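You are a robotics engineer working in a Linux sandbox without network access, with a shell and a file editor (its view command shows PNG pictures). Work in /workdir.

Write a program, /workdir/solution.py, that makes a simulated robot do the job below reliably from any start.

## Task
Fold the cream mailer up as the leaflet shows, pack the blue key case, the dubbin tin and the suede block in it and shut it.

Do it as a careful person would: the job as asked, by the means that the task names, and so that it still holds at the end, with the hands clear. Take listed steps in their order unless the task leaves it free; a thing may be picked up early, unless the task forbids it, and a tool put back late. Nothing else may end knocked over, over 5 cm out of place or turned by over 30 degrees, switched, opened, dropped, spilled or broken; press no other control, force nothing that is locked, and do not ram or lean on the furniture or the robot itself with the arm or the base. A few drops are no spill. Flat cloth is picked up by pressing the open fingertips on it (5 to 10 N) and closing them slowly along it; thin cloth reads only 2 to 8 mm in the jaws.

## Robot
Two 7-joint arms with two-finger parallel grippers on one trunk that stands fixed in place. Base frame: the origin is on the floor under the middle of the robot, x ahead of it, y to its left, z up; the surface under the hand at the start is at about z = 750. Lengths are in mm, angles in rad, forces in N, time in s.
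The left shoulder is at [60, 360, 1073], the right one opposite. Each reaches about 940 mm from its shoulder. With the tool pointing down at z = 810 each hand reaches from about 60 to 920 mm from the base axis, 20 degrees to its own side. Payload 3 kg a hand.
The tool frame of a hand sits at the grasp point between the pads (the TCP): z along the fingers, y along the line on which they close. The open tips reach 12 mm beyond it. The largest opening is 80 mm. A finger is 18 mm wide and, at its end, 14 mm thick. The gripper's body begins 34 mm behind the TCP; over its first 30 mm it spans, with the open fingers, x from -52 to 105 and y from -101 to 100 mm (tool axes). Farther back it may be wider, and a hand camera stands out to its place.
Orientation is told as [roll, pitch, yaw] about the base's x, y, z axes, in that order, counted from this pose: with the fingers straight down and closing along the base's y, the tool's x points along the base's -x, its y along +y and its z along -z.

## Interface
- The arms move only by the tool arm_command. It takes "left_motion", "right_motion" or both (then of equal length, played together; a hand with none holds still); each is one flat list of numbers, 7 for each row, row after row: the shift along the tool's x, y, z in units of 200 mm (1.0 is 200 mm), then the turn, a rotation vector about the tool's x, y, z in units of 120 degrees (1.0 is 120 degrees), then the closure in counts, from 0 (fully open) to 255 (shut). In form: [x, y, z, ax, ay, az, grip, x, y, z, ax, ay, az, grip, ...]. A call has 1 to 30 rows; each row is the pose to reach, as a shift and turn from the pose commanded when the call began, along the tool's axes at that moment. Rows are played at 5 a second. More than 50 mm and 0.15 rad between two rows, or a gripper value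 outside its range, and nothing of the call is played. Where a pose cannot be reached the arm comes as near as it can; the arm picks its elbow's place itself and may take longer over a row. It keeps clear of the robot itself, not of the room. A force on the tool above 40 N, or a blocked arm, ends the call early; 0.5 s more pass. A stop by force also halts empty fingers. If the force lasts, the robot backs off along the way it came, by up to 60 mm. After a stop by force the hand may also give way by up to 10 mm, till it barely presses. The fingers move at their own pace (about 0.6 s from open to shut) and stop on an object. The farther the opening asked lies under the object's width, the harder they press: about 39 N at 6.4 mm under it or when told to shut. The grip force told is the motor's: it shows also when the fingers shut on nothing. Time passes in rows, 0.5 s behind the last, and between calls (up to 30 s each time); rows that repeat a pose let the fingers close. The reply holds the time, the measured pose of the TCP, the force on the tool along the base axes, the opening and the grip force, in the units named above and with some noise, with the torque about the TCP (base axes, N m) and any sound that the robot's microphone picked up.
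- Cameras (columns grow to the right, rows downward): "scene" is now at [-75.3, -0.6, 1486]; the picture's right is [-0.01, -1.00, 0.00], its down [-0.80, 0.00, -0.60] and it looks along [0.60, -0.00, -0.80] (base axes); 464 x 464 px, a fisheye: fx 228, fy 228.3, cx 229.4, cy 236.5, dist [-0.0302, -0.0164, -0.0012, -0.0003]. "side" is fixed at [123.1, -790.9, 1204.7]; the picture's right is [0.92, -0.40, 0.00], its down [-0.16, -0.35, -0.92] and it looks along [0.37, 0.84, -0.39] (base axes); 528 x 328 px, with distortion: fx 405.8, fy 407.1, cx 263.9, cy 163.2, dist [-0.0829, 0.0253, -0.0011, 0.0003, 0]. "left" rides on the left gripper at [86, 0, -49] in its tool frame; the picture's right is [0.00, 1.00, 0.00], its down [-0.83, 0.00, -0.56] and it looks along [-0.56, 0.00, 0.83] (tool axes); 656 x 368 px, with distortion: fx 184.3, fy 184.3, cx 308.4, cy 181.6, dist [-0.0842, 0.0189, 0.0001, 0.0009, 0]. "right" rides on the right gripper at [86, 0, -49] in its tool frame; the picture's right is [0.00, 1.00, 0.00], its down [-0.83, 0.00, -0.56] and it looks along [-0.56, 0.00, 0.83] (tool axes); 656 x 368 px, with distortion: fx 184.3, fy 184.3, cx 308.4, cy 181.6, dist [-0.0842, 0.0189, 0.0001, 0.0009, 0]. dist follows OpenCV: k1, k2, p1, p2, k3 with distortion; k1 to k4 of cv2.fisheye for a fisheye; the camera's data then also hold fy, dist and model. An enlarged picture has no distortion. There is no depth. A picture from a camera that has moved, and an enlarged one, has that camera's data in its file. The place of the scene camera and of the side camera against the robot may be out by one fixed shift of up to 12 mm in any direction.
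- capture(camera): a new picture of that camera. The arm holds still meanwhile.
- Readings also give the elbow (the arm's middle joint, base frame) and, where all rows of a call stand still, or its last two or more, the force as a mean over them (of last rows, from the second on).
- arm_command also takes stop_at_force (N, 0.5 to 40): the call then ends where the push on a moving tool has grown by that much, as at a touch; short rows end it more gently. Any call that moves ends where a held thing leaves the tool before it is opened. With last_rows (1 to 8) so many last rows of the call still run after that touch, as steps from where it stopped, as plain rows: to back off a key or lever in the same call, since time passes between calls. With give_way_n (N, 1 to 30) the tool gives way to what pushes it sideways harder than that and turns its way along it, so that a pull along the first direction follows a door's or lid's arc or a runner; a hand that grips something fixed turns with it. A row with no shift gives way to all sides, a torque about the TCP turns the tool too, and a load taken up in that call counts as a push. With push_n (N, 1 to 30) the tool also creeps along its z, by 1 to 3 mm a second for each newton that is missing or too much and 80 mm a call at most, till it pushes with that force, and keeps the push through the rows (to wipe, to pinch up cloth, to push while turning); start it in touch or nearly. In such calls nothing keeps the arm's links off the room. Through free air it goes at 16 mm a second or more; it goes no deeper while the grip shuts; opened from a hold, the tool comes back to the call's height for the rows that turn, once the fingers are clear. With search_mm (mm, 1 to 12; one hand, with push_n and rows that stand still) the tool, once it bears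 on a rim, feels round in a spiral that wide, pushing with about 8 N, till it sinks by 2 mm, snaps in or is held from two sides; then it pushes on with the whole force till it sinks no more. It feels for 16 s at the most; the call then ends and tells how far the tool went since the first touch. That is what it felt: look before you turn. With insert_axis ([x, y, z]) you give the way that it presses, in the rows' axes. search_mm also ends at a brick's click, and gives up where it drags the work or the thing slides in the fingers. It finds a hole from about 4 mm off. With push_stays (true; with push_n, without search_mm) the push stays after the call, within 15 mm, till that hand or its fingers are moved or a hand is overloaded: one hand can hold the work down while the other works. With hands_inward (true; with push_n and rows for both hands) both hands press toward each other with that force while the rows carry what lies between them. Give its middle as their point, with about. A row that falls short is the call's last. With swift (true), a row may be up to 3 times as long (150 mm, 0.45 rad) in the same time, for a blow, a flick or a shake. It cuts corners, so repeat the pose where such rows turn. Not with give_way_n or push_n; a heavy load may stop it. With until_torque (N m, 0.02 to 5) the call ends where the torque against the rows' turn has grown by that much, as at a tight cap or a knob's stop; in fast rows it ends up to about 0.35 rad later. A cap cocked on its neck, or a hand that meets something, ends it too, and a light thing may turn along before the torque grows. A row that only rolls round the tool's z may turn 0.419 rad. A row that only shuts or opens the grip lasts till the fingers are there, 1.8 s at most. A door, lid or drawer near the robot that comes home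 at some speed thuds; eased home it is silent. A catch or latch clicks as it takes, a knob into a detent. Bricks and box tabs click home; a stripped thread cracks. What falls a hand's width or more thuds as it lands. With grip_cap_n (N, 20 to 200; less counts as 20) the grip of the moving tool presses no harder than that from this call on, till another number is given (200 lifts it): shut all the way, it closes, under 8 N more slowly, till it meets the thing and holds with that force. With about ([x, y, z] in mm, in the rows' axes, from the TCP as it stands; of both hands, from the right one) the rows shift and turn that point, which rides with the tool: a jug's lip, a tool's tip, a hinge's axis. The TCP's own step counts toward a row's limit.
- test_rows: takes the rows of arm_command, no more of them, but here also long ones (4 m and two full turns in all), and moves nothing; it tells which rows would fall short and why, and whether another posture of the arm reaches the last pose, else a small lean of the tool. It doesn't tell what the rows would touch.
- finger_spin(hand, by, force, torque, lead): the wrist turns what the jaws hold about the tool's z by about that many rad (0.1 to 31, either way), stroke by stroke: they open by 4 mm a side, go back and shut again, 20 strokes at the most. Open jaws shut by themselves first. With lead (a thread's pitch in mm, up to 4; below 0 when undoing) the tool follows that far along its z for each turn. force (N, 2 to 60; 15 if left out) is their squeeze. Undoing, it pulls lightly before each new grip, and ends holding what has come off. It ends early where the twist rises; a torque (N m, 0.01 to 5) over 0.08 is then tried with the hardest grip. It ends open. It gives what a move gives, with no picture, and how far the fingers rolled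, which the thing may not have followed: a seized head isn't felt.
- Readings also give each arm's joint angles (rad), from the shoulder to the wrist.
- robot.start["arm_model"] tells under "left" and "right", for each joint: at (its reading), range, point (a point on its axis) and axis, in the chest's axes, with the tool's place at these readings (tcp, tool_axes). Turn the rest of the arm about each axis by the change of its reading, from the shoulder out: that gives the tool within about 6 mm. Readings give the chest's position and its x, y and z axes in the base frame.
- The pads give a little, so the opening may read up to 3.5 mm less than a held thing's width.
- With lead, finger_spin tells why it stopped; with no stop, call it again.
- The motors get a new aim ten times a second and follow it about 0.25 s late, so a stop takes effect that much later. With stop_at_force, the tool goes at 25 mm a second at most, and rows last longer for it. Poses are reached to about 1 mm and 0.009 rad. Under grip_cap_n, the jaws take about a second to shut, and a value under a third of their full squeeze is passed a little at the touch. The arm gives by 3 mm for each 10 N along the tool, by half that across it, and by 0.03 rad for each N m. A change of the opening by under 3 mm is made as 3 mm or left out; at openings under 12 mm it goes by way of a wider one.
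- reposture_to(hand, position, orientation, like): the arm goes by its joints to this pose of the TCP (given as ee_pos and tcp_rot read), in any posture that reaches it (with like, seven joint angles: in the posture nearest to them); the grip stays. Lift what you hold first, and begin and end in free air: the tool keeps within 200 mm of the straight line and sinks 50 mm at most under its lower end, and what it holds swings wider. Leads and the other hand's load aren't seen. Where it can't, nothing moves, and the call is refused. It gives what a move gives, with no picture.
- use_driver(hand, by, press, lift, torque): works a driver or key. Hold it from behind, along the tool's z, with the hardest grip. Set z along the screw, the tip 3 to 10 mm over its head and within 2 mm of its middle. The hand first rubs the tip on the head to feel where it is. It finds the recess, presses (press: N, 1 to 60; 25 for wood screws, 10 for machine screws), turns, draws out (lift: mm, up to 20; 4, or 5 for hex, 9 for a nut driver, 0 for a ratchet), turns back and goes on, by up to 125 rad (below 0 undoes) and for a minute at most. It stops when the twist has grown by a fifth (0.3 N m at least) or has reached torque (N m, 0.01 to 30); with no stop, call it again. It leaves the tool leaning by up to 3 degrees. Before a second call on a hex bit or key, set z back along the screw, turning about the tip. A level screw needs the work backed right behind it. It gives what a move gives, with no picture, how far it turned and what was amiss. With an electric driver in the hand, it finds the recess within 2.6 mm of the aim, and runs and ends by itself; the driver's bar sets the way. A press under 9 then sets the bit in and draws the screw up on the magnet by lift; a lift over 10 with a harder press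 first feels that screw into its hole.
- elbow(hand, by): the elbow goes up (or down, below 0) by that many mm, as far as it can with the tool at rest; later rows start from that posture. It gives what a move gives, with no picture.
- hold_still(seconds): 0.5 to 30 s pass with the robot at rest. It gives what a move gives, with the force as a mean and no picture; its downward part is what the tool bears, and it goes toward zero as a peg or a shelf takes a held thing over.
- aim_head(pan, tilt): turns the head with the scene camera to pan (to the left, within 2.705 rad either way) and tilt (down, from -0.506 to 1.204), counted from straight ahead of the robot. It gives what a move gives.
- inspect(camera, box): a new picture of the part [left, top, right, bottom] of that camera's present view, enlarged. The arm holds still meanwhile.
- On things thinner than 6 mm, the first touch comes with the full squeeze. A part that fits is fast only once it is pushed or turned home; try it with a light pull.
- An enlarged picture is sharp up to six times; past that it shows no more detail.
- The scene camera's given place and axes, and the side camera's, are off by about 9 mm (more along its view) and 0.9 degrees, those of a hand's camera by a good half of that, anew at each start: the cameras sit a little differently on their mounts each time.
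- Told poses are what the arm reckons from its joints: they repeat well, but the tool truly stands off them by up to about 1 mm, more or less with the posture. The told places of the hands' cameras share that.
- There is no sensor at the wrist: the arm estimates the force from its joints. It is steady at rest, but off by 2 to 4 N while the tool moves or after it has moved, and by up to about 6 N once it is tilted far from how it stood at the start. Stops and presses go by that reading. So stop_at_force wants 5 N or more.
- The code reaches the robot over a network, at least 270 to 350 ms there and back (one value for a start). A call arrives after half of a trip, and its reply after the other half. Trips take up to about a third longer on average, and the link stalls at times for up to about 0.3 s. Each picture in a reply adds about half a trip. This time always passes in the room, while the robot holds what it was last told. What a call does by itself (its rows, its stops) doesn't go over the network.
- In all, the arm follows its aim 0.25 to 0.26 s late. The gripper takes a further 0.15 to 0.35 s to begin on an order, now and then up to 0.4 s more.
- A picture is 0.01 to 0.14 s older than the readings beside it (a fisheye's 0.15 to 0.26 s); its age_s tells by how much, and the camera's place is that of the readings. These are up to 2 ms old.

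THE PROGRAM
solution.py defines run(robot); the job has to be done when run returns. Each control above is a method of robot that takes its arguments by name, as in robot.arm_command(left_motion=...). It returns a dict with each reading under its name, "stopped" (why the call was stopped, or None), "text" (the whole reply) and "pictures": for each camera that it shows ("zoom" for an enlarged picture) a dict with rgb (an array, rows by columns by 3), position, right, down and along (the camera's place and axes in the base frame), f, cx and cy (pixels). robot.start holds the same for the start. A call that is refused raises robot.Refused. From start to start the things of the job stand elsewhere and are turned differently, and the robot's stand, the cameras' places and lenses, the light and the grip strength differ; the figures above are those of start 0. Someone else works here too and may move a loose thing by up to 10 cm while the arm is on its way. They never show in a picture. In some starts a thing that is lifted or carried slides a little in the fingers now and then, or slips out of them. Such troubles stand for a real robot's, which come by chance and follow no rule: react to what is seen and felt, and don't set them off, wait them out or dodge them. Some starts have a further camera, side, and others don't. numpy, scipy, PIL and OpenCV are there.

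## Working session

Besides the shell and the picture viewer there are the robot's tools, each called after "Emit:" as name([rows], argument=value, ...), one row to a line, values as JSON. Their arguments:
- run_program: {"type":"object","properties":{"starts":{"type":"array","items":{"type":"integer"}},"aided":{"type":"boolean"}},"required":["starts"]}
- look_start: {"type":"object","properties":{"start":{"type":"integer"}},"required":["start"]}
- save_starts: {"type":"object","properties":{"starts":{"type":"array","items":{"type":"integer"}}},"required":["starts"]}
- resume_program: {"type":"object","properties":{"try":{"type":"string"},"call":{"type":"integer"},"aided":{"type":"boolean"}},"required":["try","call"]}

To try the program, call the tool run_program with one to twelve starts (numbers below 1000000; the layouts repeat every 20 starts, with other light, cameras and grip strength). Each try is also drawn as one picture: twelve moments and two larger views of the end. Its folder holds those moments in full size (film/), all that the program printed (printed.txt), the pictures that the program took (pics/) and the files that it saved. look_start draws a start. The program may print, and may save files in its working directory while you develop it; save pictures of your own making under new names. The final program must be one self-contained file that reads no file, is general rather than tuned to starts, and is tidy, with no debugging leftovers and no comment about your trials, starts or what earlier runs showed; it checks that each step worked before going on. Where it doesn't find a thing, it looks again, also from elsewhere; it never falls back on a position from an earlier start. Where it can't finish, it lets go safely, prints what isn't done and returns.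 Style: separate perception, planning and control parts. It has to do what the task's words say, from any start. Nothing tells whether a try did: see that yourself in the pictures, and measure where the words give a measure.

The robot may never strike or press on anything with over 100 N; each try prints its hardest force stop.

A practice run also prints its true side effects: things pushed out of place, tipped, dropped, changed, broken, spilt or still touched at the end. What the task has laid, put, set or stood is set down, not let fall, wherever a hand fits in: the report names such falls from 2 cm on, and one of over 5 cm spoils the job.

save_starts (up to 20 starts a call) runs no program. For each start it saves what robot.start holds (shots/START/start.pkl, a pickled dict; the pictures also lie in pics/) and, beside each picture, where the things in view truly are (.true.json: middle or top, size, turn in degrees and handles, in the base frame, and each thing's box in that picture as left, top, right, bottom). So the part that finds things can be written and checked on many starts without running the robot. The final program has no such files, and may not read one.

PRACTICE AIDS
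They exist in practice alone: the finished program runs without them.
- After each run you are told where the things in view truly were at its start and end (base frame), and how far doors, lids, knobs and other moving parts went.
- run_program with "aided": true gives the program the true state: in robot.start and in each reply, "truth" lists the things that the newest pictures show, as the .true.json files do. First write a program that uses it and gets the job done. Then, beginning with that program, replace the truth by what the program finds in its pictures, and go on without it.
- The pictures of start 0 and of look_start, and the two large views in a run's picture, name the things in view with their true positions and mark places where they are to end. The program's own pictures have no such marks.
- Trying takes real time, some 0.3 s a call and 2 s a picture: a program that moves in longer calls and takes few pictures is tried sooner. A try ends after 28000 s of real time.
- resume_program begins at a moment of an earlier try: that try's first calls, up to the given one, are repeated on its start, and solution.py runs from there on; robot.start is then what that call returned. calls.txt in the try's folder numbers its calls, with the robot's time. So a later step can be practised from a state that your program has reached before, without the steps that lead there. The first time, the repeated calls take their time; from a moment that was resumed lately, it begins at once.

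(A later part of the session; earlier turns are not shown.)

```bash
cd /workdir; ls; ls dev; cat mk.sh; cat dev/lib.py
```

```text
dev
mk.sh
pics
runs
sheet.py
shots
solution.py
start0
e1.py
e2.py
e3.py
e4.py
e5.py
e6.py
e7.py
e8.py
e9.py
geo.py
ik.py
lib.py
ops.py
ops2.py
ops3.py
ops4.py
rect.py
top.py
#!/bin/bash
cat dev/lib.py "$@" > solution.py
import numpy as np, cv2, time
from scipy.spatial.transform import Rotation as Rot
np.set_printoptions(precision=1, suppress=True, linewidth=200)
D=np.radians
R0=np.diag([-1.,1,-1])
TIP=12.0
def rx(a): return Rot.from_rotvec([D(a),0,0]).as_matrix()
def ry(a): return Rot.from_rotvec([0,D(a),0]).as_matrix()
def rz(a): return Rot.from_rotvec([0,0,D(a)]).as_matrix()
def ori(az,lean=0,side=0): return rz(az)@ry(-lean)@rx(side)@np.diag([1.,-1,-1])
def rpy2R(e): return Rot.from_euler('xyz',e).as_matrix()@R0
def R2rpy(R): return Rot.from_matrix(R@R0).as_euler('xyz')
def counts(w): return float(np.clip(255*(1-w/80),0,255))
def cproj(c,P):
    d=np.asarray(P,float)-c['position']; x=d@c['right']; y=d@c['down']; z=d@c['along']
    fy=c.get('fy',c['f'])
    if c.get('model')=='fisheye':
        r=np.hypot(x,y); th=np.arctan2(r,z); k=c['dist']; t=th*(1+k[0]*th**2+k[1]*th**4+k[2]*th**6+k[3]*th**8)
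        return np.stack([c['cx']+c['f']*t*x/r,c['cy']+fy*t*y/r],-1)
    x=x/z;y=y/z
    if 'dist' in c:
        k1,k2,p1,p2,k3=c['dist']; r2=x*x+y*y; s=1+k1*r2+k2*r2**2+k3*r2**3
        x,y=x*s+2*p1*x*y+p2*(r2+2*x*x),y*s+p1*(r2+2*y*y)+2*p2*x*y
    return np.stack([c['cx']+c['f']*x,c['cy']+fy*y],-1)
PARTS={'':(0,0),'back wall':(0,87),'front wall':(0,-86.7),'lid':(0,172.2),'tuck flap':(0,254),
 'left inner wall':(-191.1,0),'right inner wall':(191.1,0),'left outer wall':(-124.1,0),'right outer wall':(124.1,0),
 'left wall top':(-157.6,0),'right wall top':(157.6,0),'left lid wing':(-104.6,173),'right lid wing':(104.6,173),
 'left back ear':(-115,85.5),'right back ear':(115,85.5),'left front ear':(-115,-85.5),'right front ear':(115,-85.5)}
SHORT={'back wall':'B','front wall':'F','lid':'L','tuck flap':'T','left inner wall':'lI','right inner wall':'rI','left outer wall':'lO','right outer wall':'rO','left wall top':'lT','right wall top':'rT','left lid wing':'lW','right lid wing':'rW','left back ear':'lb','right back ear':'rb','left front ear':'lf','right front ear':'rf'}
class Bot:
    def __init__(s,robot):
        s.r=robot; s.last=robot.start; s.cmd={}; s.g={}; s.cams=dict(robot.start.get('pictures',{}))
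        for h in ('left','right'): s.sync(h); s.g[h]=s.last[h+'_grip_width']
        s.o=np.array([0,0,750.]); s.M=np.eye(3); s.th={}
        s.note(s.last)
    def note(s,r):
        s.last=r
        s.fresh={t['name'].replace('cream mailer','').strip():t for t in r.get('truth',[])}
        s.th.update(s.fresh)
        return r
    def sync(s,h): s.cmd[h]=(np.array(s.last[h+'_ee_pos'],float),rpy2R(s.last[h+'_tcp_rot']))
    def frame_flat(s):
        A=np.array([PARTS[n] for n in s.fresh if n in PARTS]);B=np.array([s.fresh[n]['centre'][:2] for n in s.fresh if n in PARTS])
        a=A-A.mean(0);b=B-B.mean(0); y=np.degrees(np.arctan2((a[:,0]*b[:,1]-a[:,1]*b[:,0]).sum(),(a*b).sum()))
        s.M=rz(y); s.o=np.r_[B.mean(0)-s.M[:2,:2]@A.mean(0),750]; s.yaw=y
        print('frame',s.o,round(y,2))
    def frame(s):
        PV={'back wall':(0,56.5),'front wall':(0,-56.5),'left outer wall':(-93.2,0),'right outer wall':(93.2,0)}
        m=s.fresh['']; A=[(0,0)]+[PV[n] for n in PV if n in s.fresh]; B=[m['centre'][:2]]+[s.fresh[n]['pivot'][:2] for n in PV if n in s.fresh]
        A=np.array(A,float);B=np.array(B,float);a=A-A.mean(0);b=B-B.mean(0)
        y=m['yaw']
        if len(A)>3:
            y2=np.degrees(np.arctan2((a[:,0]*b[:,1]-a[:,1]*b[:,0]).sum(),(a*b).sum())); y+=np.clip((y2-y+180)%360-180,-.5,.5)*.6
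        s.M=rz(y); s.o=np.r_[B.mean(0)-s.M[:2,:2]@A.mean(0),750]; s.yaw=y
        print('frame',s.o,round(y,2))
    def P(s,p,R,off=(0,0,TIP)):
        "pose whose tool point off stands at p (mailer frame)"
        Rw=s.M@R; return (s.o+s.M@np.array(p,float)-Rw@np.array(off,float),Rw)
    def tip(s,h):
        R=rpy2R(s.last[h+'_tcp_rot']); return s.M.T@(np.array(s.last[h+'_ee_pos'])+R[:,2]*TIP-s.o)
    def go(s,h,pose,like=None):
        kw={} if like is None else dict(like=like)
        s.note(s.r.reposture_to(hand=h,position=[float(v) for v in pose[0]],orientation=[float(v) for v in R2rpy(pose[1])],**kw)); s.sync(h)
    def path(s,h,wps,v,w):
        rows=[];p0,Ra=s.cmd[h];g=s.g[h]
        for wp in wps:
            if isinstance(wp,(int,float)): g=wp; rows.append((p0,Ra,g)); continue
            p1,Rb=wp[:2]
            if len(wp)>2: g=wp[2]
            rv=Rot.from_matrix(Ra.T@Rb).as_rotvec()
            n=max(1,int(np.ceil(max(np.linalg.norm(p1-p0)/(v/5),np.linalg.norm(rv)/(w/5))-1e-6)))
            for i in range(1,n+1): rows.append((p0+(p1-p0)*i/n,Ra@Rot.from_rotvec(rv*i/n).as_matrix(),g))
            p0,Ra=p1,Rb
        return rows
    def move(s,left=None,right=None,v=200,w=0.7,**kw):
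        rows={h:s.path(h,x,v,w) for h,x in (('left',left),('right',right)) if x}
        n=max(map(len,rows.values()))
        for h in rows: rows[h]+=[rows[h][-1]]*(n-len(rows[h]))
        for i in range(0,n,30):
            a={}
            for h in rows:
                p0,Ra=s.cmd[h]; a[h+'_motion']=[float(x) for p,R,g in rows[h][i:i+30] for x in (*(Ra.T@(p-p0)/200),*(Rot.from_matrix(Ra.T@R).as_rotvec()/D(120)),counts(g))]
            r=s.note(s.r.arm_command(**a,**kw))
            for h in rows:
                p,R,g=rows[h][i:i+30][-1]; s.cmd[h]=(p,R); s.g[h]=g
                e=np.linalg.norm(p-r[h+'_ee_pos'])
                if r['stopped'] or 'push_n' in kw or h+' hand out of reach' in r['text']:
                    if not (kw.get('stop_at_force') or 'push_n' in kw): print('  !!',h,'err %.1f'%e,(r['stopped'] or '')[:60],[l[40:200] for l in r['text'].split('\n') if 'reach' in l or 'leant' in l])
                    s.sync(h)
            if r['stopped'] and not kw.get('stop_at_force') and getattr(s,'strict',1): s.show('STOP'); raise SystemExit('stop')
            if r['stopped']: return r
            if 'out of reach' in r['text']: raise SystemExit('reach')
        return r
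    def F(s,h): return s.M.T@np.array(s.last[h+'_contact_force'])
    def show(s,tag='',hands='lr'):
        f=s.fresh; m=f.get('')
        v=lambda a:'['+' '.join('%.1f'%x for x in a)+']'; vi=lambda a:'('+' '.join('%.0f'%x for x in a)+')'
        ms='' if not m else '%s y%d t%s'%(vi(s.M.T@(np.array(m['centre'])-s.o)),m['yaw'],m['tilt'])
        ex=[l for l in s.last['text'].split('\n') if 'sound' in l or 'hear' in l or 'click' in l or 'leant' in l]
        print('%.0f %s:'%(s.last.get('time_s',0),tag),ms,' '.join('%s=%d'%(SHORT[n],f[n]['now']) for n in SHORT if n in f and abs(f[n]['now'])>0.6),'|',*[h[0].upper()+v(s.tip(h))+vi(s.F(h)) for h in ('left','right') if h[0] in hands],*ex)
    def snap(s,cam='side',at=(0,0,30),r=200,tag=''):
        if cam not in s.cams or cam in s.cmd: s.cams[cam]=s.r.capture(camera=cam)['pictures'][cam]
        c=s.cams[cam]; P=s.o+s.M@np.array(at,float); u,v=cproj(c,P); H,W=c['rgb'].shape[:2]
        k=c['f']*r/np.linalg.norm(P-c['position']); kv=k*H/W
        last=s.last; u=np.clip(u,5,W-5); v=np.clip(v,5,H-5)
        s.note(s.r.inspect(camera=cam,box=[int(max(0,u-k)),int(max(0,v-kv)),int(min(W,u+k)),int(min(H,v+kv))]))
        if 'left_ee_pos' not in s.last: s.last=last
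        s.show(tag)
def both(**k): return k
```

```bash
cd /workdir; cat dev/ops2.py; echo ------; cat dev/ops3.py
```

```text
def at(b,h,p,R,w=None,off=(0,0,12)):
    q=b.P(p,R,off); return q if w is None else q+(w,)
def up(b,h,dz=90):
    p,R=b.cmd[h]; return (p+[0,0,dz],R)
def joints(b):
    print('   q',*[np.degrees(b.last[h+'_joint angles']).round().astype(int) for h in ('left','right')])
def press(b,h,p,az,lean=-8,w=70,depth=6,z0=70):
    R=ori(az,lean); off=(8*np.sign(-lean),0,12)
    b.move(**{h:[b.P((*p,z0),R)+(w,),b.P((*p,9),R,off)]})
    b.move(**{h:[b.P((*p,z),R,off) for z in (6,4.5,3,1.5,3-depth/2-1,3-depth)]}); b.show('press',h[0])
def carry(b,h,xy,yaw,v=25):
    "take the blank along to a new place"
    p,R=b.cmd[h]; pl=b.M.T@(p-b.o); Rl=b.M.T@R; d=(yaw-b.yaw+180)%360-180
    n=int((abs(D(d))*(np.hypot(*pl[:2])+40)+np.linalg.norm(np.array(xy)-b.o[:2]))/(v/5))+1; w=[]
    for k in np.r_[.25,.75,np.arange(1.5,n,1),n]/n:
        M=rz(b.yaw+d*k); o=b.o+k*np.r_[np.array(xy)-b.o[:2],0]; w.append((o+M@pl,M@Rl))
    b.move(**{h:w}); b.o,b.M,b.yaw=o,M,yaw; b.show('carried',h[0])
def ang(b,n): return b.th[n]['now']
def pry(b,h,H,az,L,camaz,t0,tilt,z0=60,depth=6,more=2,gap=6,a=15):
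    "one finger holds the parent panel, the other one's pad lifts the flap by its edge"
    sg=1 if (camaz-az)%360==270 else -1
    u=np.array([np.cos(D(az)),np.sin(D(az)),0]); H=np.array([*H,0.])
    R=lambda t: ori(camaz,0,t*sg)
    e=L*np.cos(D(t0)); w0=min(80,e+a+3)
    fl=lambda r,z,t: b.P(H+u*(e+r)+[0,0,z],R(t),(0,-sg*w0/2,12))
    b.move(**{h:[fl(gap,z0,-3.5)+(w0,),fl(gap,7,-3.5)]},grip_cap_n=200)
    b.move(**{h:[fl(gap,z,-3.5) for z in (4.5,3,1.8,.6)]+[fl(r,.6,-3.5) for r in (4,2,0,-1.5)]+[fl(-1.5,z,t) for z,t in((.3,-2.5),(0,-1.5),(-depth/3,-.7),(-2*depth/3,0),(-depth,0))]})
    f=b.F(h)[2]
    if f<21: p,R1=b.cmd[h]; b.move(**{h:[(p-[0,0,(23-f)/2.3],R1)]*2})
    b.show('down',h[0])
    p,R1=b.cmd[h]; b.move(**{h:[(p-[0,0,.05*k],R1,w0-5) for k in range(1,5)]},grip_cap_n=20); w=b.last[h+'_grip_width']; b.show('shut %.1f %.1f %.1f'%(w0,w,b.last[h+'_finger_force']),h[0])
    off=np.array([0,sg*(w/2+11),9]); p,R1=b.cmd[h]; piv=b.M.T@(p+R1@off-b.o)
    at=lambda t: b.P(piv-[0,0,more*min(t/20,1)],R(t),off)+(w-(4 if t<10 else 7 if t<22 else 10 if t<30 else 13),)
    b.move(**{h:[at(t) for t in (2,5,8,12,16,20,24,28,32,36) if t<=tilt]}); w=b.last[h+'_grip_width']; b.show('tilt %d w %.1f %.1f'%(tilt,w,b.last[h+'_finger_force']),h[0])
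    p,R1=b.cmd[h]
    b.move(**{h:[(p+[0,0,2],R1,w+3),(p+[0,0,8],R1),(p+[0,0,14],R1),fl(gap+2,45,0)+(w0,)]},grip_cap_n=200); b.show('off',h[0])
def e3(a): return np.array([0,np.cos(D(a)),np.sin(D(a))])
def chain(B,L,T,s):
    "point s along the outer face of back wall, lid and tuck flap"
    p=np.array([0,56.5,1.5]); a=0
    for l,t in ((60.8,B),(110,L),(1e9,T)):
        a+=t; d=min(l,s); p=p+d*e3(a); s-=d
        if s<=0: return p+1.5*e3(a-90)
def back(b,h,t0,x=-40):
    w=44
    edge=chain(0,0,t0,224.8)[1]
    rear=lambda p,w,t=0,hh=0: b.P(p,ori(0,0,t),(0,-w/2,12-hh))+(w,)
    b.move(**{h:[rear((x,edge+7,60),w+14,-2),rear((x,edge+7,6),w+14,-2)]})
    b.move(**{h:[rear((x,edge+7,z),w+14,-2) for z in (3,1.2)]+[rear((x,edge-3,1.2),w+14,-2)]}); b.show('under',h[0])
    b.move(**{h:[rear((x,edge-9,3),w+14,0)]+[rear(chain(B,min(10,B+4),t0+6,209)+[x,0,0],w if B>4 else w+14,0,17.5) for B in (0,3,6,10,15,22,30,38,45,52,60,68,75)]}); b.show('B75',h[0])
    b.move(**{h:[rear(chain(B,10,t0+5,s)+[x,0,0],w,t) for B,t,s in ((85,-5,196),(95,-15,196),(105,-28,198),(112,-37,200),(118,-42,200))]}); b.show('B118',h[0])
    front=lambda p,t: b.P(p,ori(0,0,t),(0,12,12))+(0,)
    b.move(**{h:[rear(chain(118,10,t0+5,200)+[x,0,0],w,-42) for w in (33,22,11,0,0,0)]}); b.show('closed',h[0])
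    b.move(**{h:[front(chain(B,L,0,s)+[xx,0,0],t) for B,L,s,t,xx in ((118,8,165,-42,x),(120,6,125,-42,-30),(124,3,85,-38,0),(130,0,54,-28,20))]},v=120); b.show('B130',h[0])
    for B in (138,144,150,155):
        b.move(**{h:[front(chain(B,0,0,53)+[20,0,0],-20)]*2},v=12); b.show('B%d'%B,h[0])
        if b.F(h)[2]>24: break
    b.move(**{h:[front(chain(B,0,0,s)+[20,0,0],t) for B,s,t in ((135,53,-25),(115,55,-40),(95,60,-52))]+[front((20,130,110),-40),front((150,150,200),0)]},v=120); b.show('rel',h[0])
def fpt(t,r): return np.array([0,-56.5,1.5])+r*e3(180-t)+1.5*e3(270-t)
def front(b,h,t0,x=35):
    P=lambda p,lean,hh=0: b.P(p+np.array([x,0,0]),ori(-90,lean),(-9,0,12-hh))+(0,)
    E=fpt(t0,60.3)
    b.move(**{h:[P(E+[0,-12,80],-10,15),P(E+[0,-8,0],-15,15)]})
    for ts in ((t0,t0+5,t0+12,t0+20,t0+30),(65,75)):
        b.move(**{h:[P(fpt(t,60.3),-15,np.interp(t,[t0,70],[15,11])) for t in ts]},v=80); b.show('F%d'%ts[-1],h[0])
    b.move(**{h:[P(fpt(t,50),np.interp(t,[90,130],[-15,0])) for t in (85,95,105,115,123,130)]},v=80); b.show('F130',h[0])
    for t in (138,144,150,155):
        b.move(**{h:[P(fpt(t,52),0)]*2},v=12); b.show('F%d'%t,h[0])
        if b.F(h)[2]>24: break
    b.move(**{h:[P(fpt(t,52),0) for t in (130,110,90)]+[P(fpt(70,52)+[0,-8,0],0),P(fpt(70,52)+[0,-8,60],0)]},v=100); b.show('rel',h[0])
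------
def item(b,n):
    t=b.th[n]; return np.array(t['centre'][:2]),t['yaw']
def park(b,h,n,xy):
    c,y=item(b,n); az=(y-180+90)%180+90 if n!='dubbin tin' else 180
    R=ori(az); W=lambda p,z,w:(np.array([*p,750+z+12.]),R,w)
    b.move(**{h:[W(c,90,76),W(c,20,76),W(c,3,76),0]},grip_cap_n=20)
    b.move(**{h:[W(c,60,0),W(xy,60,0),W(xy,15,0),W(xy,3.5,0),76,W(xy,120,76)]})
def hook(b,h,x,t0,camaz=0):
    sg=1 if camaz==0 else -1; R=ori(camaz)
    def at(t,r,w=None):
        k=(18+3*np.cos(D(t)))/np.tan(D(t))+3*np.sin(D(t)); w=k if w is None else w
        return b.P(fpt(t,r)+[x,0,0],R,(0,sg*w/2,12-18))+(w,)
    w0=62; E=fpt(t0,60.3)
    fr=lambda y,z,w: b.P((x,y,z),R,(0,sg*w/2,12))+(w,)
    b.move(**{h:[fr(E[1]-6,60,w0),fr(E[1]-6,10,w0),fr(E[1]-6,4.5,w0)]},grip_cap_n=20)
    b.move(**{h:[fr(E[1]+8,4.5,48)]*3}); b.show('hooked',h[0])
    for ts in ((35,45),(58,75)):
        b.move(**{h:[at(t,46) for t in ts for _ in (0,1)]}); b.show('hook %d w %.1f f %.1f'%(ts[-1],b.last[h+'_grip_width'],b.last[h+'_finger_force']),h[0])
    b.move(**{h:[at(90,46)[:2]+(0,)]*4+[at(90,39)[:2]]}); b.show('pinch w %.1f f %.1f'%(b.last[h+'_grip_width'],b.last[h+'_finger_force']),h[0])
def carry(b,h,xy,yaw,v=120,lift=2):
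    p,R=b.cmd[h]; pl=b.M.T@(p-b.o); Rl=b.M.T@R; d=(yaw-b.yaw+180)%360-180
    n=int((abs(D(d))*250+np.linalg.norm(np.array(xy)-b.o[:2]))/(v/5))+1; w=[]
    for k in np.r_[0,.3,np.arange(1,n),n-.3,n]/n:
        M=rz(b.yaw+d*k); o=b.o+k*np.r_[np.array(xy)-b.o[:2],0]; w.append((o+M@pl+[0,0,lift],M@Rl))
    b.move(**{h:w+[(o+M@pl,M@Rl)]}); b.o,b.M,b.yaw=o,M,yaw; b.show('carried',h[0])
def overF(b,h,x):
    R=ori(0); w=36
    P=lambda t,r: b.P(fpt(t,r)+[x,0,0],R,(0,w/2,12))+(w,)
    b.move(**{h:[P(t,r) for t,r in ((70,40),(85,48),(95,50),(105,50),(115,50),(123,50),(130,50))]},v=80); b.show('F130',h[0])
    for t in (138,144,149,153):
        b.move(**{h:[P(t,50)]*2},v=15); b.show('F%d'%t,h[0])
        if b.F(h)[2]>20: break
    b.move(**{h:[P(t,50) for t in (130,110,90,70)]+[b.P((x,-70,110),R)]},v=100); b.show('rel',h[0])
def pinchF(b,h,x,t,camaz=0,lean=0,zt=30):
    R=ori(camaz,lean); P=lambda t,r,w: b.P(fpt(t,r)+[x,0,0]+1.5*e3(90-t),R)+(w,)
    b.move(**{h:[P(t,110,50),P(t,zt+15,50),P((t+90)/2,zt,50),P(90,zt,0),0]},grip_cap_n=20); b.show('pinchF w %.1f'%b.last[h+'_grip_width'],h[0])
def letgo(b,h,w=40,dz=100):
    b.move(**{h:[w,up(b,h,dz)]})
def turnF(b,h,ts):
    "turn the pinched front wall about its crease"
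    p,R=b.cmd[h]; H=b.o+b.M@[0,-56.5,1.5]; w=[]
    for t in ts:
        Q=b.M@rx(90-t)@b.M.T; w.append((H+Q@(p-H),Q@R))
    b.move(**{h:w}); b.show('turnF %d'%ts[-1],h[0])
def overF(b,h,x,t0):
    w=30
    P=lambda t,r,dz=0: b.P(fpt(t,r)+[x,0,dz],ori(0,0,max(0,min(33,97-t))),(0,w/2,12))+(w,)
    b.move(**{h:[P(t0-8,52,40),P(t0-8,52)]})
    b.move(**{h:[P(t,52) for t in (t0,t0+8,75,85,95,105,115,123,130)]},v=80); b.show('F130',h[0])
    for t in (138,144,150,155):
        b.move(**{h:[P(t,52)]*2},v=15); b.show('F%d'%t,h[0])
        if b.F(h)[2]>12: break
    b.move(**{h:[P(t,52) for t in (130,110,97)]+[b.P((x,-62,60),ori(0)),b.P((x,-62,110),ori(0))]},v=100); b.show('rel',h[0])
def mo(s,az,lean=0,side=0): return ori(az,lean,side) if s>0 else ori(180-az,lean,-side)
def earpt(t,a,r,hh,front):
    "outer face of a right ear whose wall stands at t"
    e=e3(t); n=e3(t+90); ex=np.array([1.,0,0]); d=np.cos(D(a))*ex+np.sin(D(a))*n; o=np.sin(D(a))*ex-np.cos(D(a))*n
    p=np.array([90,56.5,1.5])+hh*e+r*d+1.5*o
    return p*[1,-1,1] if front else p
BE=[(-5,18,-28,2,40,29),(25,0,-29,0,40,29),(55,-17,-30,-2,40,29),(85,-35,-26,-6,40,32),(100,-48,-20,-8,40,35),(115,-60,-15,-7,40,36),(130,-70,-12,-5,40,36),(145,-82,-11,-3,40,36),(160,-90,-12,-6,40,35)]
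def backear(b,h,s,tB,amax=155):
    T=np.array(BE,float); w=76
    def P(a,d=(0,0,0)):
        az,lean,side,r,hh=[np.interp(a,T[:,0],T[:,i]) for i in range(1,6)]
        return b.P((earpt(tB,a,r,hh,0)+d)*[s,1,1],mo(s,az,lean,side),(-8,-s*w/2,9))+(w,)
    b.move(**{h:[P(-5,(55,8,90)),P(-5,(35,8,4)),P(-5,(0,7,0))]}); b.show('be0',h[0])
    for As in ((-5,10,25,40,55,70,85),(100,115,130),(140,148,amax)):
        b.move(**{h:[P(a) for a in As]},v=100); b.show('be%d'%As[-1],h[0])
    b.move(**{h:[P(140),P(125),P(110),P(100,(0,-5,10)),P(100,(0,-10,50))]}); b.show('be off',h[0])
def frontear(b,h,s,tF,amax=160):
    def P(a,d=(0,0,0)):
        lean=np.interp(a,[0,45,100],[-22,-18,0]); side=np.interp(a,[0,45,100,140],[0,-25,-26,-14])
        k=np.array([np.clip(np.sin(D(a))*4,-1,1)*14,-np.clip(np.cos(D(a))*4,-1,1)*9])
        return b.P((earpt(76,a,40,np.interp(a,[0,90],[24,28]),1)+d)*[s,1,1],mo(s,-90,lean,side),(k[1],s*k[0],8))+(0,)
    b.move(**{h:[P(0,(0,-25,80)),P(0,(0,-14,0))]}); b.show('fe0',h[0])
    for As in ((0,15,30,45),(60,75,90),(105,120,135),(150,amax)):
        b.move(**{h:[P(a) for a in As]},v=100); b.show('fe%d'%As[-1],h[0])
    b.move(**{h:[P(a) for a in (140,120,100,85)]+[P(80,(6,0,50))]}); b.show('fe off',h[0])
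def wallpt(O,T,I,r):
    "outer face of the right inner wall"
    e=lambda a:np.array([np.cos(D(a)),0,np.sin(D(a))])
    return np.array([93.2,0,1.5])+61*e(O)+6.8*e(O+T)+r*e(O+T+I)+1.5*e(O+T+I-90)
def holdF(b,h,s,t,x=-60,lean=-30,zt=36):
    R=mo(-s,0,lean); P=lambda t,r,w,d=0: b.P(fpt(t,r)+[s*(x-d*.5),0,d]+1.5*e3(90-t),R)+(w,)
    b.move(**{h:[P(t,zt,50,90),P(t,zt,50,25),P((t+90)/2,zt,50),P(90,zt,0),0,0,0]},grip_cap_n=200); b.show('holdF w %.1f'%b.last[h+'_grip_width'],h[0])

def roll(b,h,g,s,y=-10,stop=None):
    p0,R0_=b.cmd[g]; H=b.o+b.M@[-93*s,0,0]
    def tip(r): Q=b.M@ry(-r*s)@b.M.T; return (H+Q@(p0-H),Q@R0_)
    def P(p,tilt,off,w): return b.P((np.array(p)+[0,y,0])*[s,1,1],mo(s,-90,0,-tilt),(0,s*off[0],12-off[1]))+(w,)
    ramp=lambda p: P(p,42,(16,12),0)
    b.move(**{g:[tip(r) for r in (4,8,12)],h:[ramp((235,0,110)),ramp((235,0,66))]}); b.show('tipped')
    b.move(**{h:[ramp((212,0,64))]}); b.show('under')
    b.move(**{g:[tip(r) for r in (9,6,3,0)],h:[ramp((x,0,64)) for x in (210,208,205,201)]}); b.show('level')
    b.move(**{h:[ramp(wallpt(*a,57.5)) for a in ((35,4,3),(45,5,4),(53,6,5))]+[P(wallpt(*a,45),t,(14,0),0) for a,t in (((65,6,5),42),((78,6,5),38),((90,8,6),32))]},v=120); b.show('O up')
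    b.move(**{h:[P(wallpt(*a,45),t,(14+w/2,0),w) for a,t,w in (((90,15,8),28,16),((90,22,10),25,32),((90,30,10),22,48),((90,45,10),20,52),((90,60,10),17,52),((90,72,10),14,52))]},v=120); b.show('top')
    if stop: stop()
    for A in ((((90,88,12),37,8,52),((90,90,25),39,3,48),((90,90,40),40,0,41)),(((90,90,55),40,0,33),((90,90,70),40,0,24),((90,90,80),40,0,17))):
        b.move(**{h:[P(wallpt(*a,r),t,(w/2,0),w) for a,r,t,w in A for _ in (0,1)]},grip_cap_n=20); b.show('I %d w %.1f f %.1f'%(A[-1][0][2],b.last[h+'_grip_width'],b.last[h+'_finger_force']))
        if stop: stop()
    b.move(**{h:[P((89.7,0,22),0,(0,0),0)]*8}); b.show('shut w %.1f f %.1f'%(b.last[h+'_grip_width'],b.last[h+'_finger_force']))
def eartop(t,a,r=38):
    "top edge of the right back ear"
    return earpt(t,a,r,56.5-(r-26)*14/24,0)-1.5*np.array([1,0,0])
def squareB(b,h,s,tB,a):
    R=mo(s,-90,-20); P=lambda t,dz: b.P((eartop(t,a)+[0,0,dz])*[s,1,1],R)+(0,)
    b.move(**{h:[P(tB,50),P(tB,8)]})
    b.move(**{h:[P(tB,3),P(tB,0),P(tB+3,-1.5)]+[P(t,-2) for t in np.linspace(tB+7,96,5)]+[P(96,-2)]},v=60); b.show('sq')
    b.move(**{h:[P(90,2),P(84,6),P(84,40)]}); b.show('sq off')
def wallP(b,s,y=-10):
    return lambda p,tilt,off,w: b.P((np.array(p)+[0,y,0])*[s,1,1],mo(s,-90,0,-tilt),(0,s*off[0],12-off[1]))+(w,)
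def raiseO(b,h,g,s,back=True):
    p0,R0_=b.cmd[g]; H=b.o+b.M@[-93*s,0,0]; P=wallP(b,s)
    def tip(r): Q=b.M@ry(-r*s)@b.M.T; return (H+Q@(p0-H),Q@R0_)
    ramp=lambda p: P(p,42,(16,12),0)
    b.move(**{g:[tip(r) for r in (4,8,12)],h:[ramp((235,0,110)),ramp((235,0,66))]}); b.show('tipped')
    b.move(**{h:[ramp((212,0,64))]})
    b.move(**{g:[tip(r) for r in (9,6,3,0)],h:[ramp((x,0,64)) for x in (210,208,205,201)]})
    W=[ramp(wallpt(*a,57.5)) for a in ((35,4,3),(45,5,4),(53,6,5))]+[P(wallpt(*a,45),t,(14,0),0) for a,t in (((65,6,5),42),((78,6,5),38),((90,8,6),32))]
    b.move(**{h:W},v=120); b.show('O up')
    if back: b.move(**{h:W[-2:2:-1]+[P(wallpt(a,0,0,45),42,(14,0),0) for a in (55,42,35)]},v=150); b.show('O back')
def vpress(b,g,s,lean=86):
    "hold both ears of the side -s down"
    R=mo(s,0,lean); P=lambda z,w,x=-88: b.P((x*s,0,z),R,(-9,0,12))+(w,)
    b.move(**{g:[P(85,62,-140),P(70,62,-100),P(66,62)]}); f0=b.F(g)[2]; b.show('v0')
    b.move(**{g:[P(z,w) for z,w in ((62,62),(60,60),(58.5,52),(57,44),(55.5,36),(54,28),(52.5,20),(52,16),(52,16),(52,16))]}); b.show('v1')
    for z in (51,50,49,48,47,46):
        if b.F(g)[2]-f0>12: break
        b.move(**{g:[P(z,16)]*2}); b.show('v%d'%z)
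def rollI(b,h,s,again=True):
    P=wallP(b,s); sh=lambda t:b.show('%s w %.1f f %.1f'%(t,b.last[h+'_grip_width'],b.last[h+'_finger_force']))
    if again: b.move(**{h:[P(wallpt(*a,45),t,(14,0),0) for a,t in (((45,0,0),42),((60,0,0),42),((75,3,2),38),((90,8,6),32))]},v=120); b.show('O up')
    b.move(**{h:[P(wallpt(*a,45),t,(14+w/2,0),w) for a,t,w in (((90,15,8),28,16),((90,22,10),25,32),((90,30,10),22,48),((90,45,10),20,52),((90,60,10),17,52),((90,72,10),14,52))]},v=120); b.show('top')
    for A in ((((90,88,12),37,8,52),((90,90,25),39,3,48),((90,90,40),40,0,41)),(((90,90,55),40,0,33),((90,90,70),40,0,24),((90,90,80),40,0,17))):
        b.move(**{h:[P(wallpt(*a,r),t,(w/2,0),w) for a,r,t,w in A for _ in (0,1)]},grip_cap_n=200); sh('I %d'%A[-1][0][2])
    b.move(**{h:[P((89.8,0,22),0,(0,0),9.5)]*3}); sh('shut')
    for z in (19,16,14,12,10,8):
        b.move(**{h:[P((89.8,0,z),0,(0,0),9.5)]*2}); sh('z%d'%z)
        if b.F(h)[2]>22: break
    b.move(**{h:[P((89.8,0,20),0,(0,0),9.5),30,30,30]}); b.show('open')
    b.move(**{h:[up(b,h,70)]}); b.show('up')
def vpress(b,g,s,lean=88):
    "hold both ears of the side -s down"
    R=mo(s,0,lean); P=lambda z,w,x=-88: b.P((x*s,0,z),R,(-9,0,12))+(w,)
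    b.move(**{g:[P(85,80,-140),P(72,80,-100),P(67,80)]}); f0=b.F(g)[2]; b.show('v0')
    b.move(**{g:[P(z,w) for z,w in ((64,80),(62,80),(61,72),(60,64),(59,56),(58,48),(57,40),(56.5,40),(56.5,40))]}); b.show('v1')
    b.move(**{g:[P(z,w) for z,w in ((60,40),(64,40),(65,68),(65,68),(65,68),(62,68),(60.5,68),(59.5,62),(58.5,56),(57.5,50),(56.5,44),(56.5,44),(56.5,44))]}); b.show('v2')
    for z in (55.5,54.5,53.5):
        if b.F(g)[2]-f0>9: break
        b.move(**{g:[P(z,44)]*2}); b.show('v%d'%z)
```

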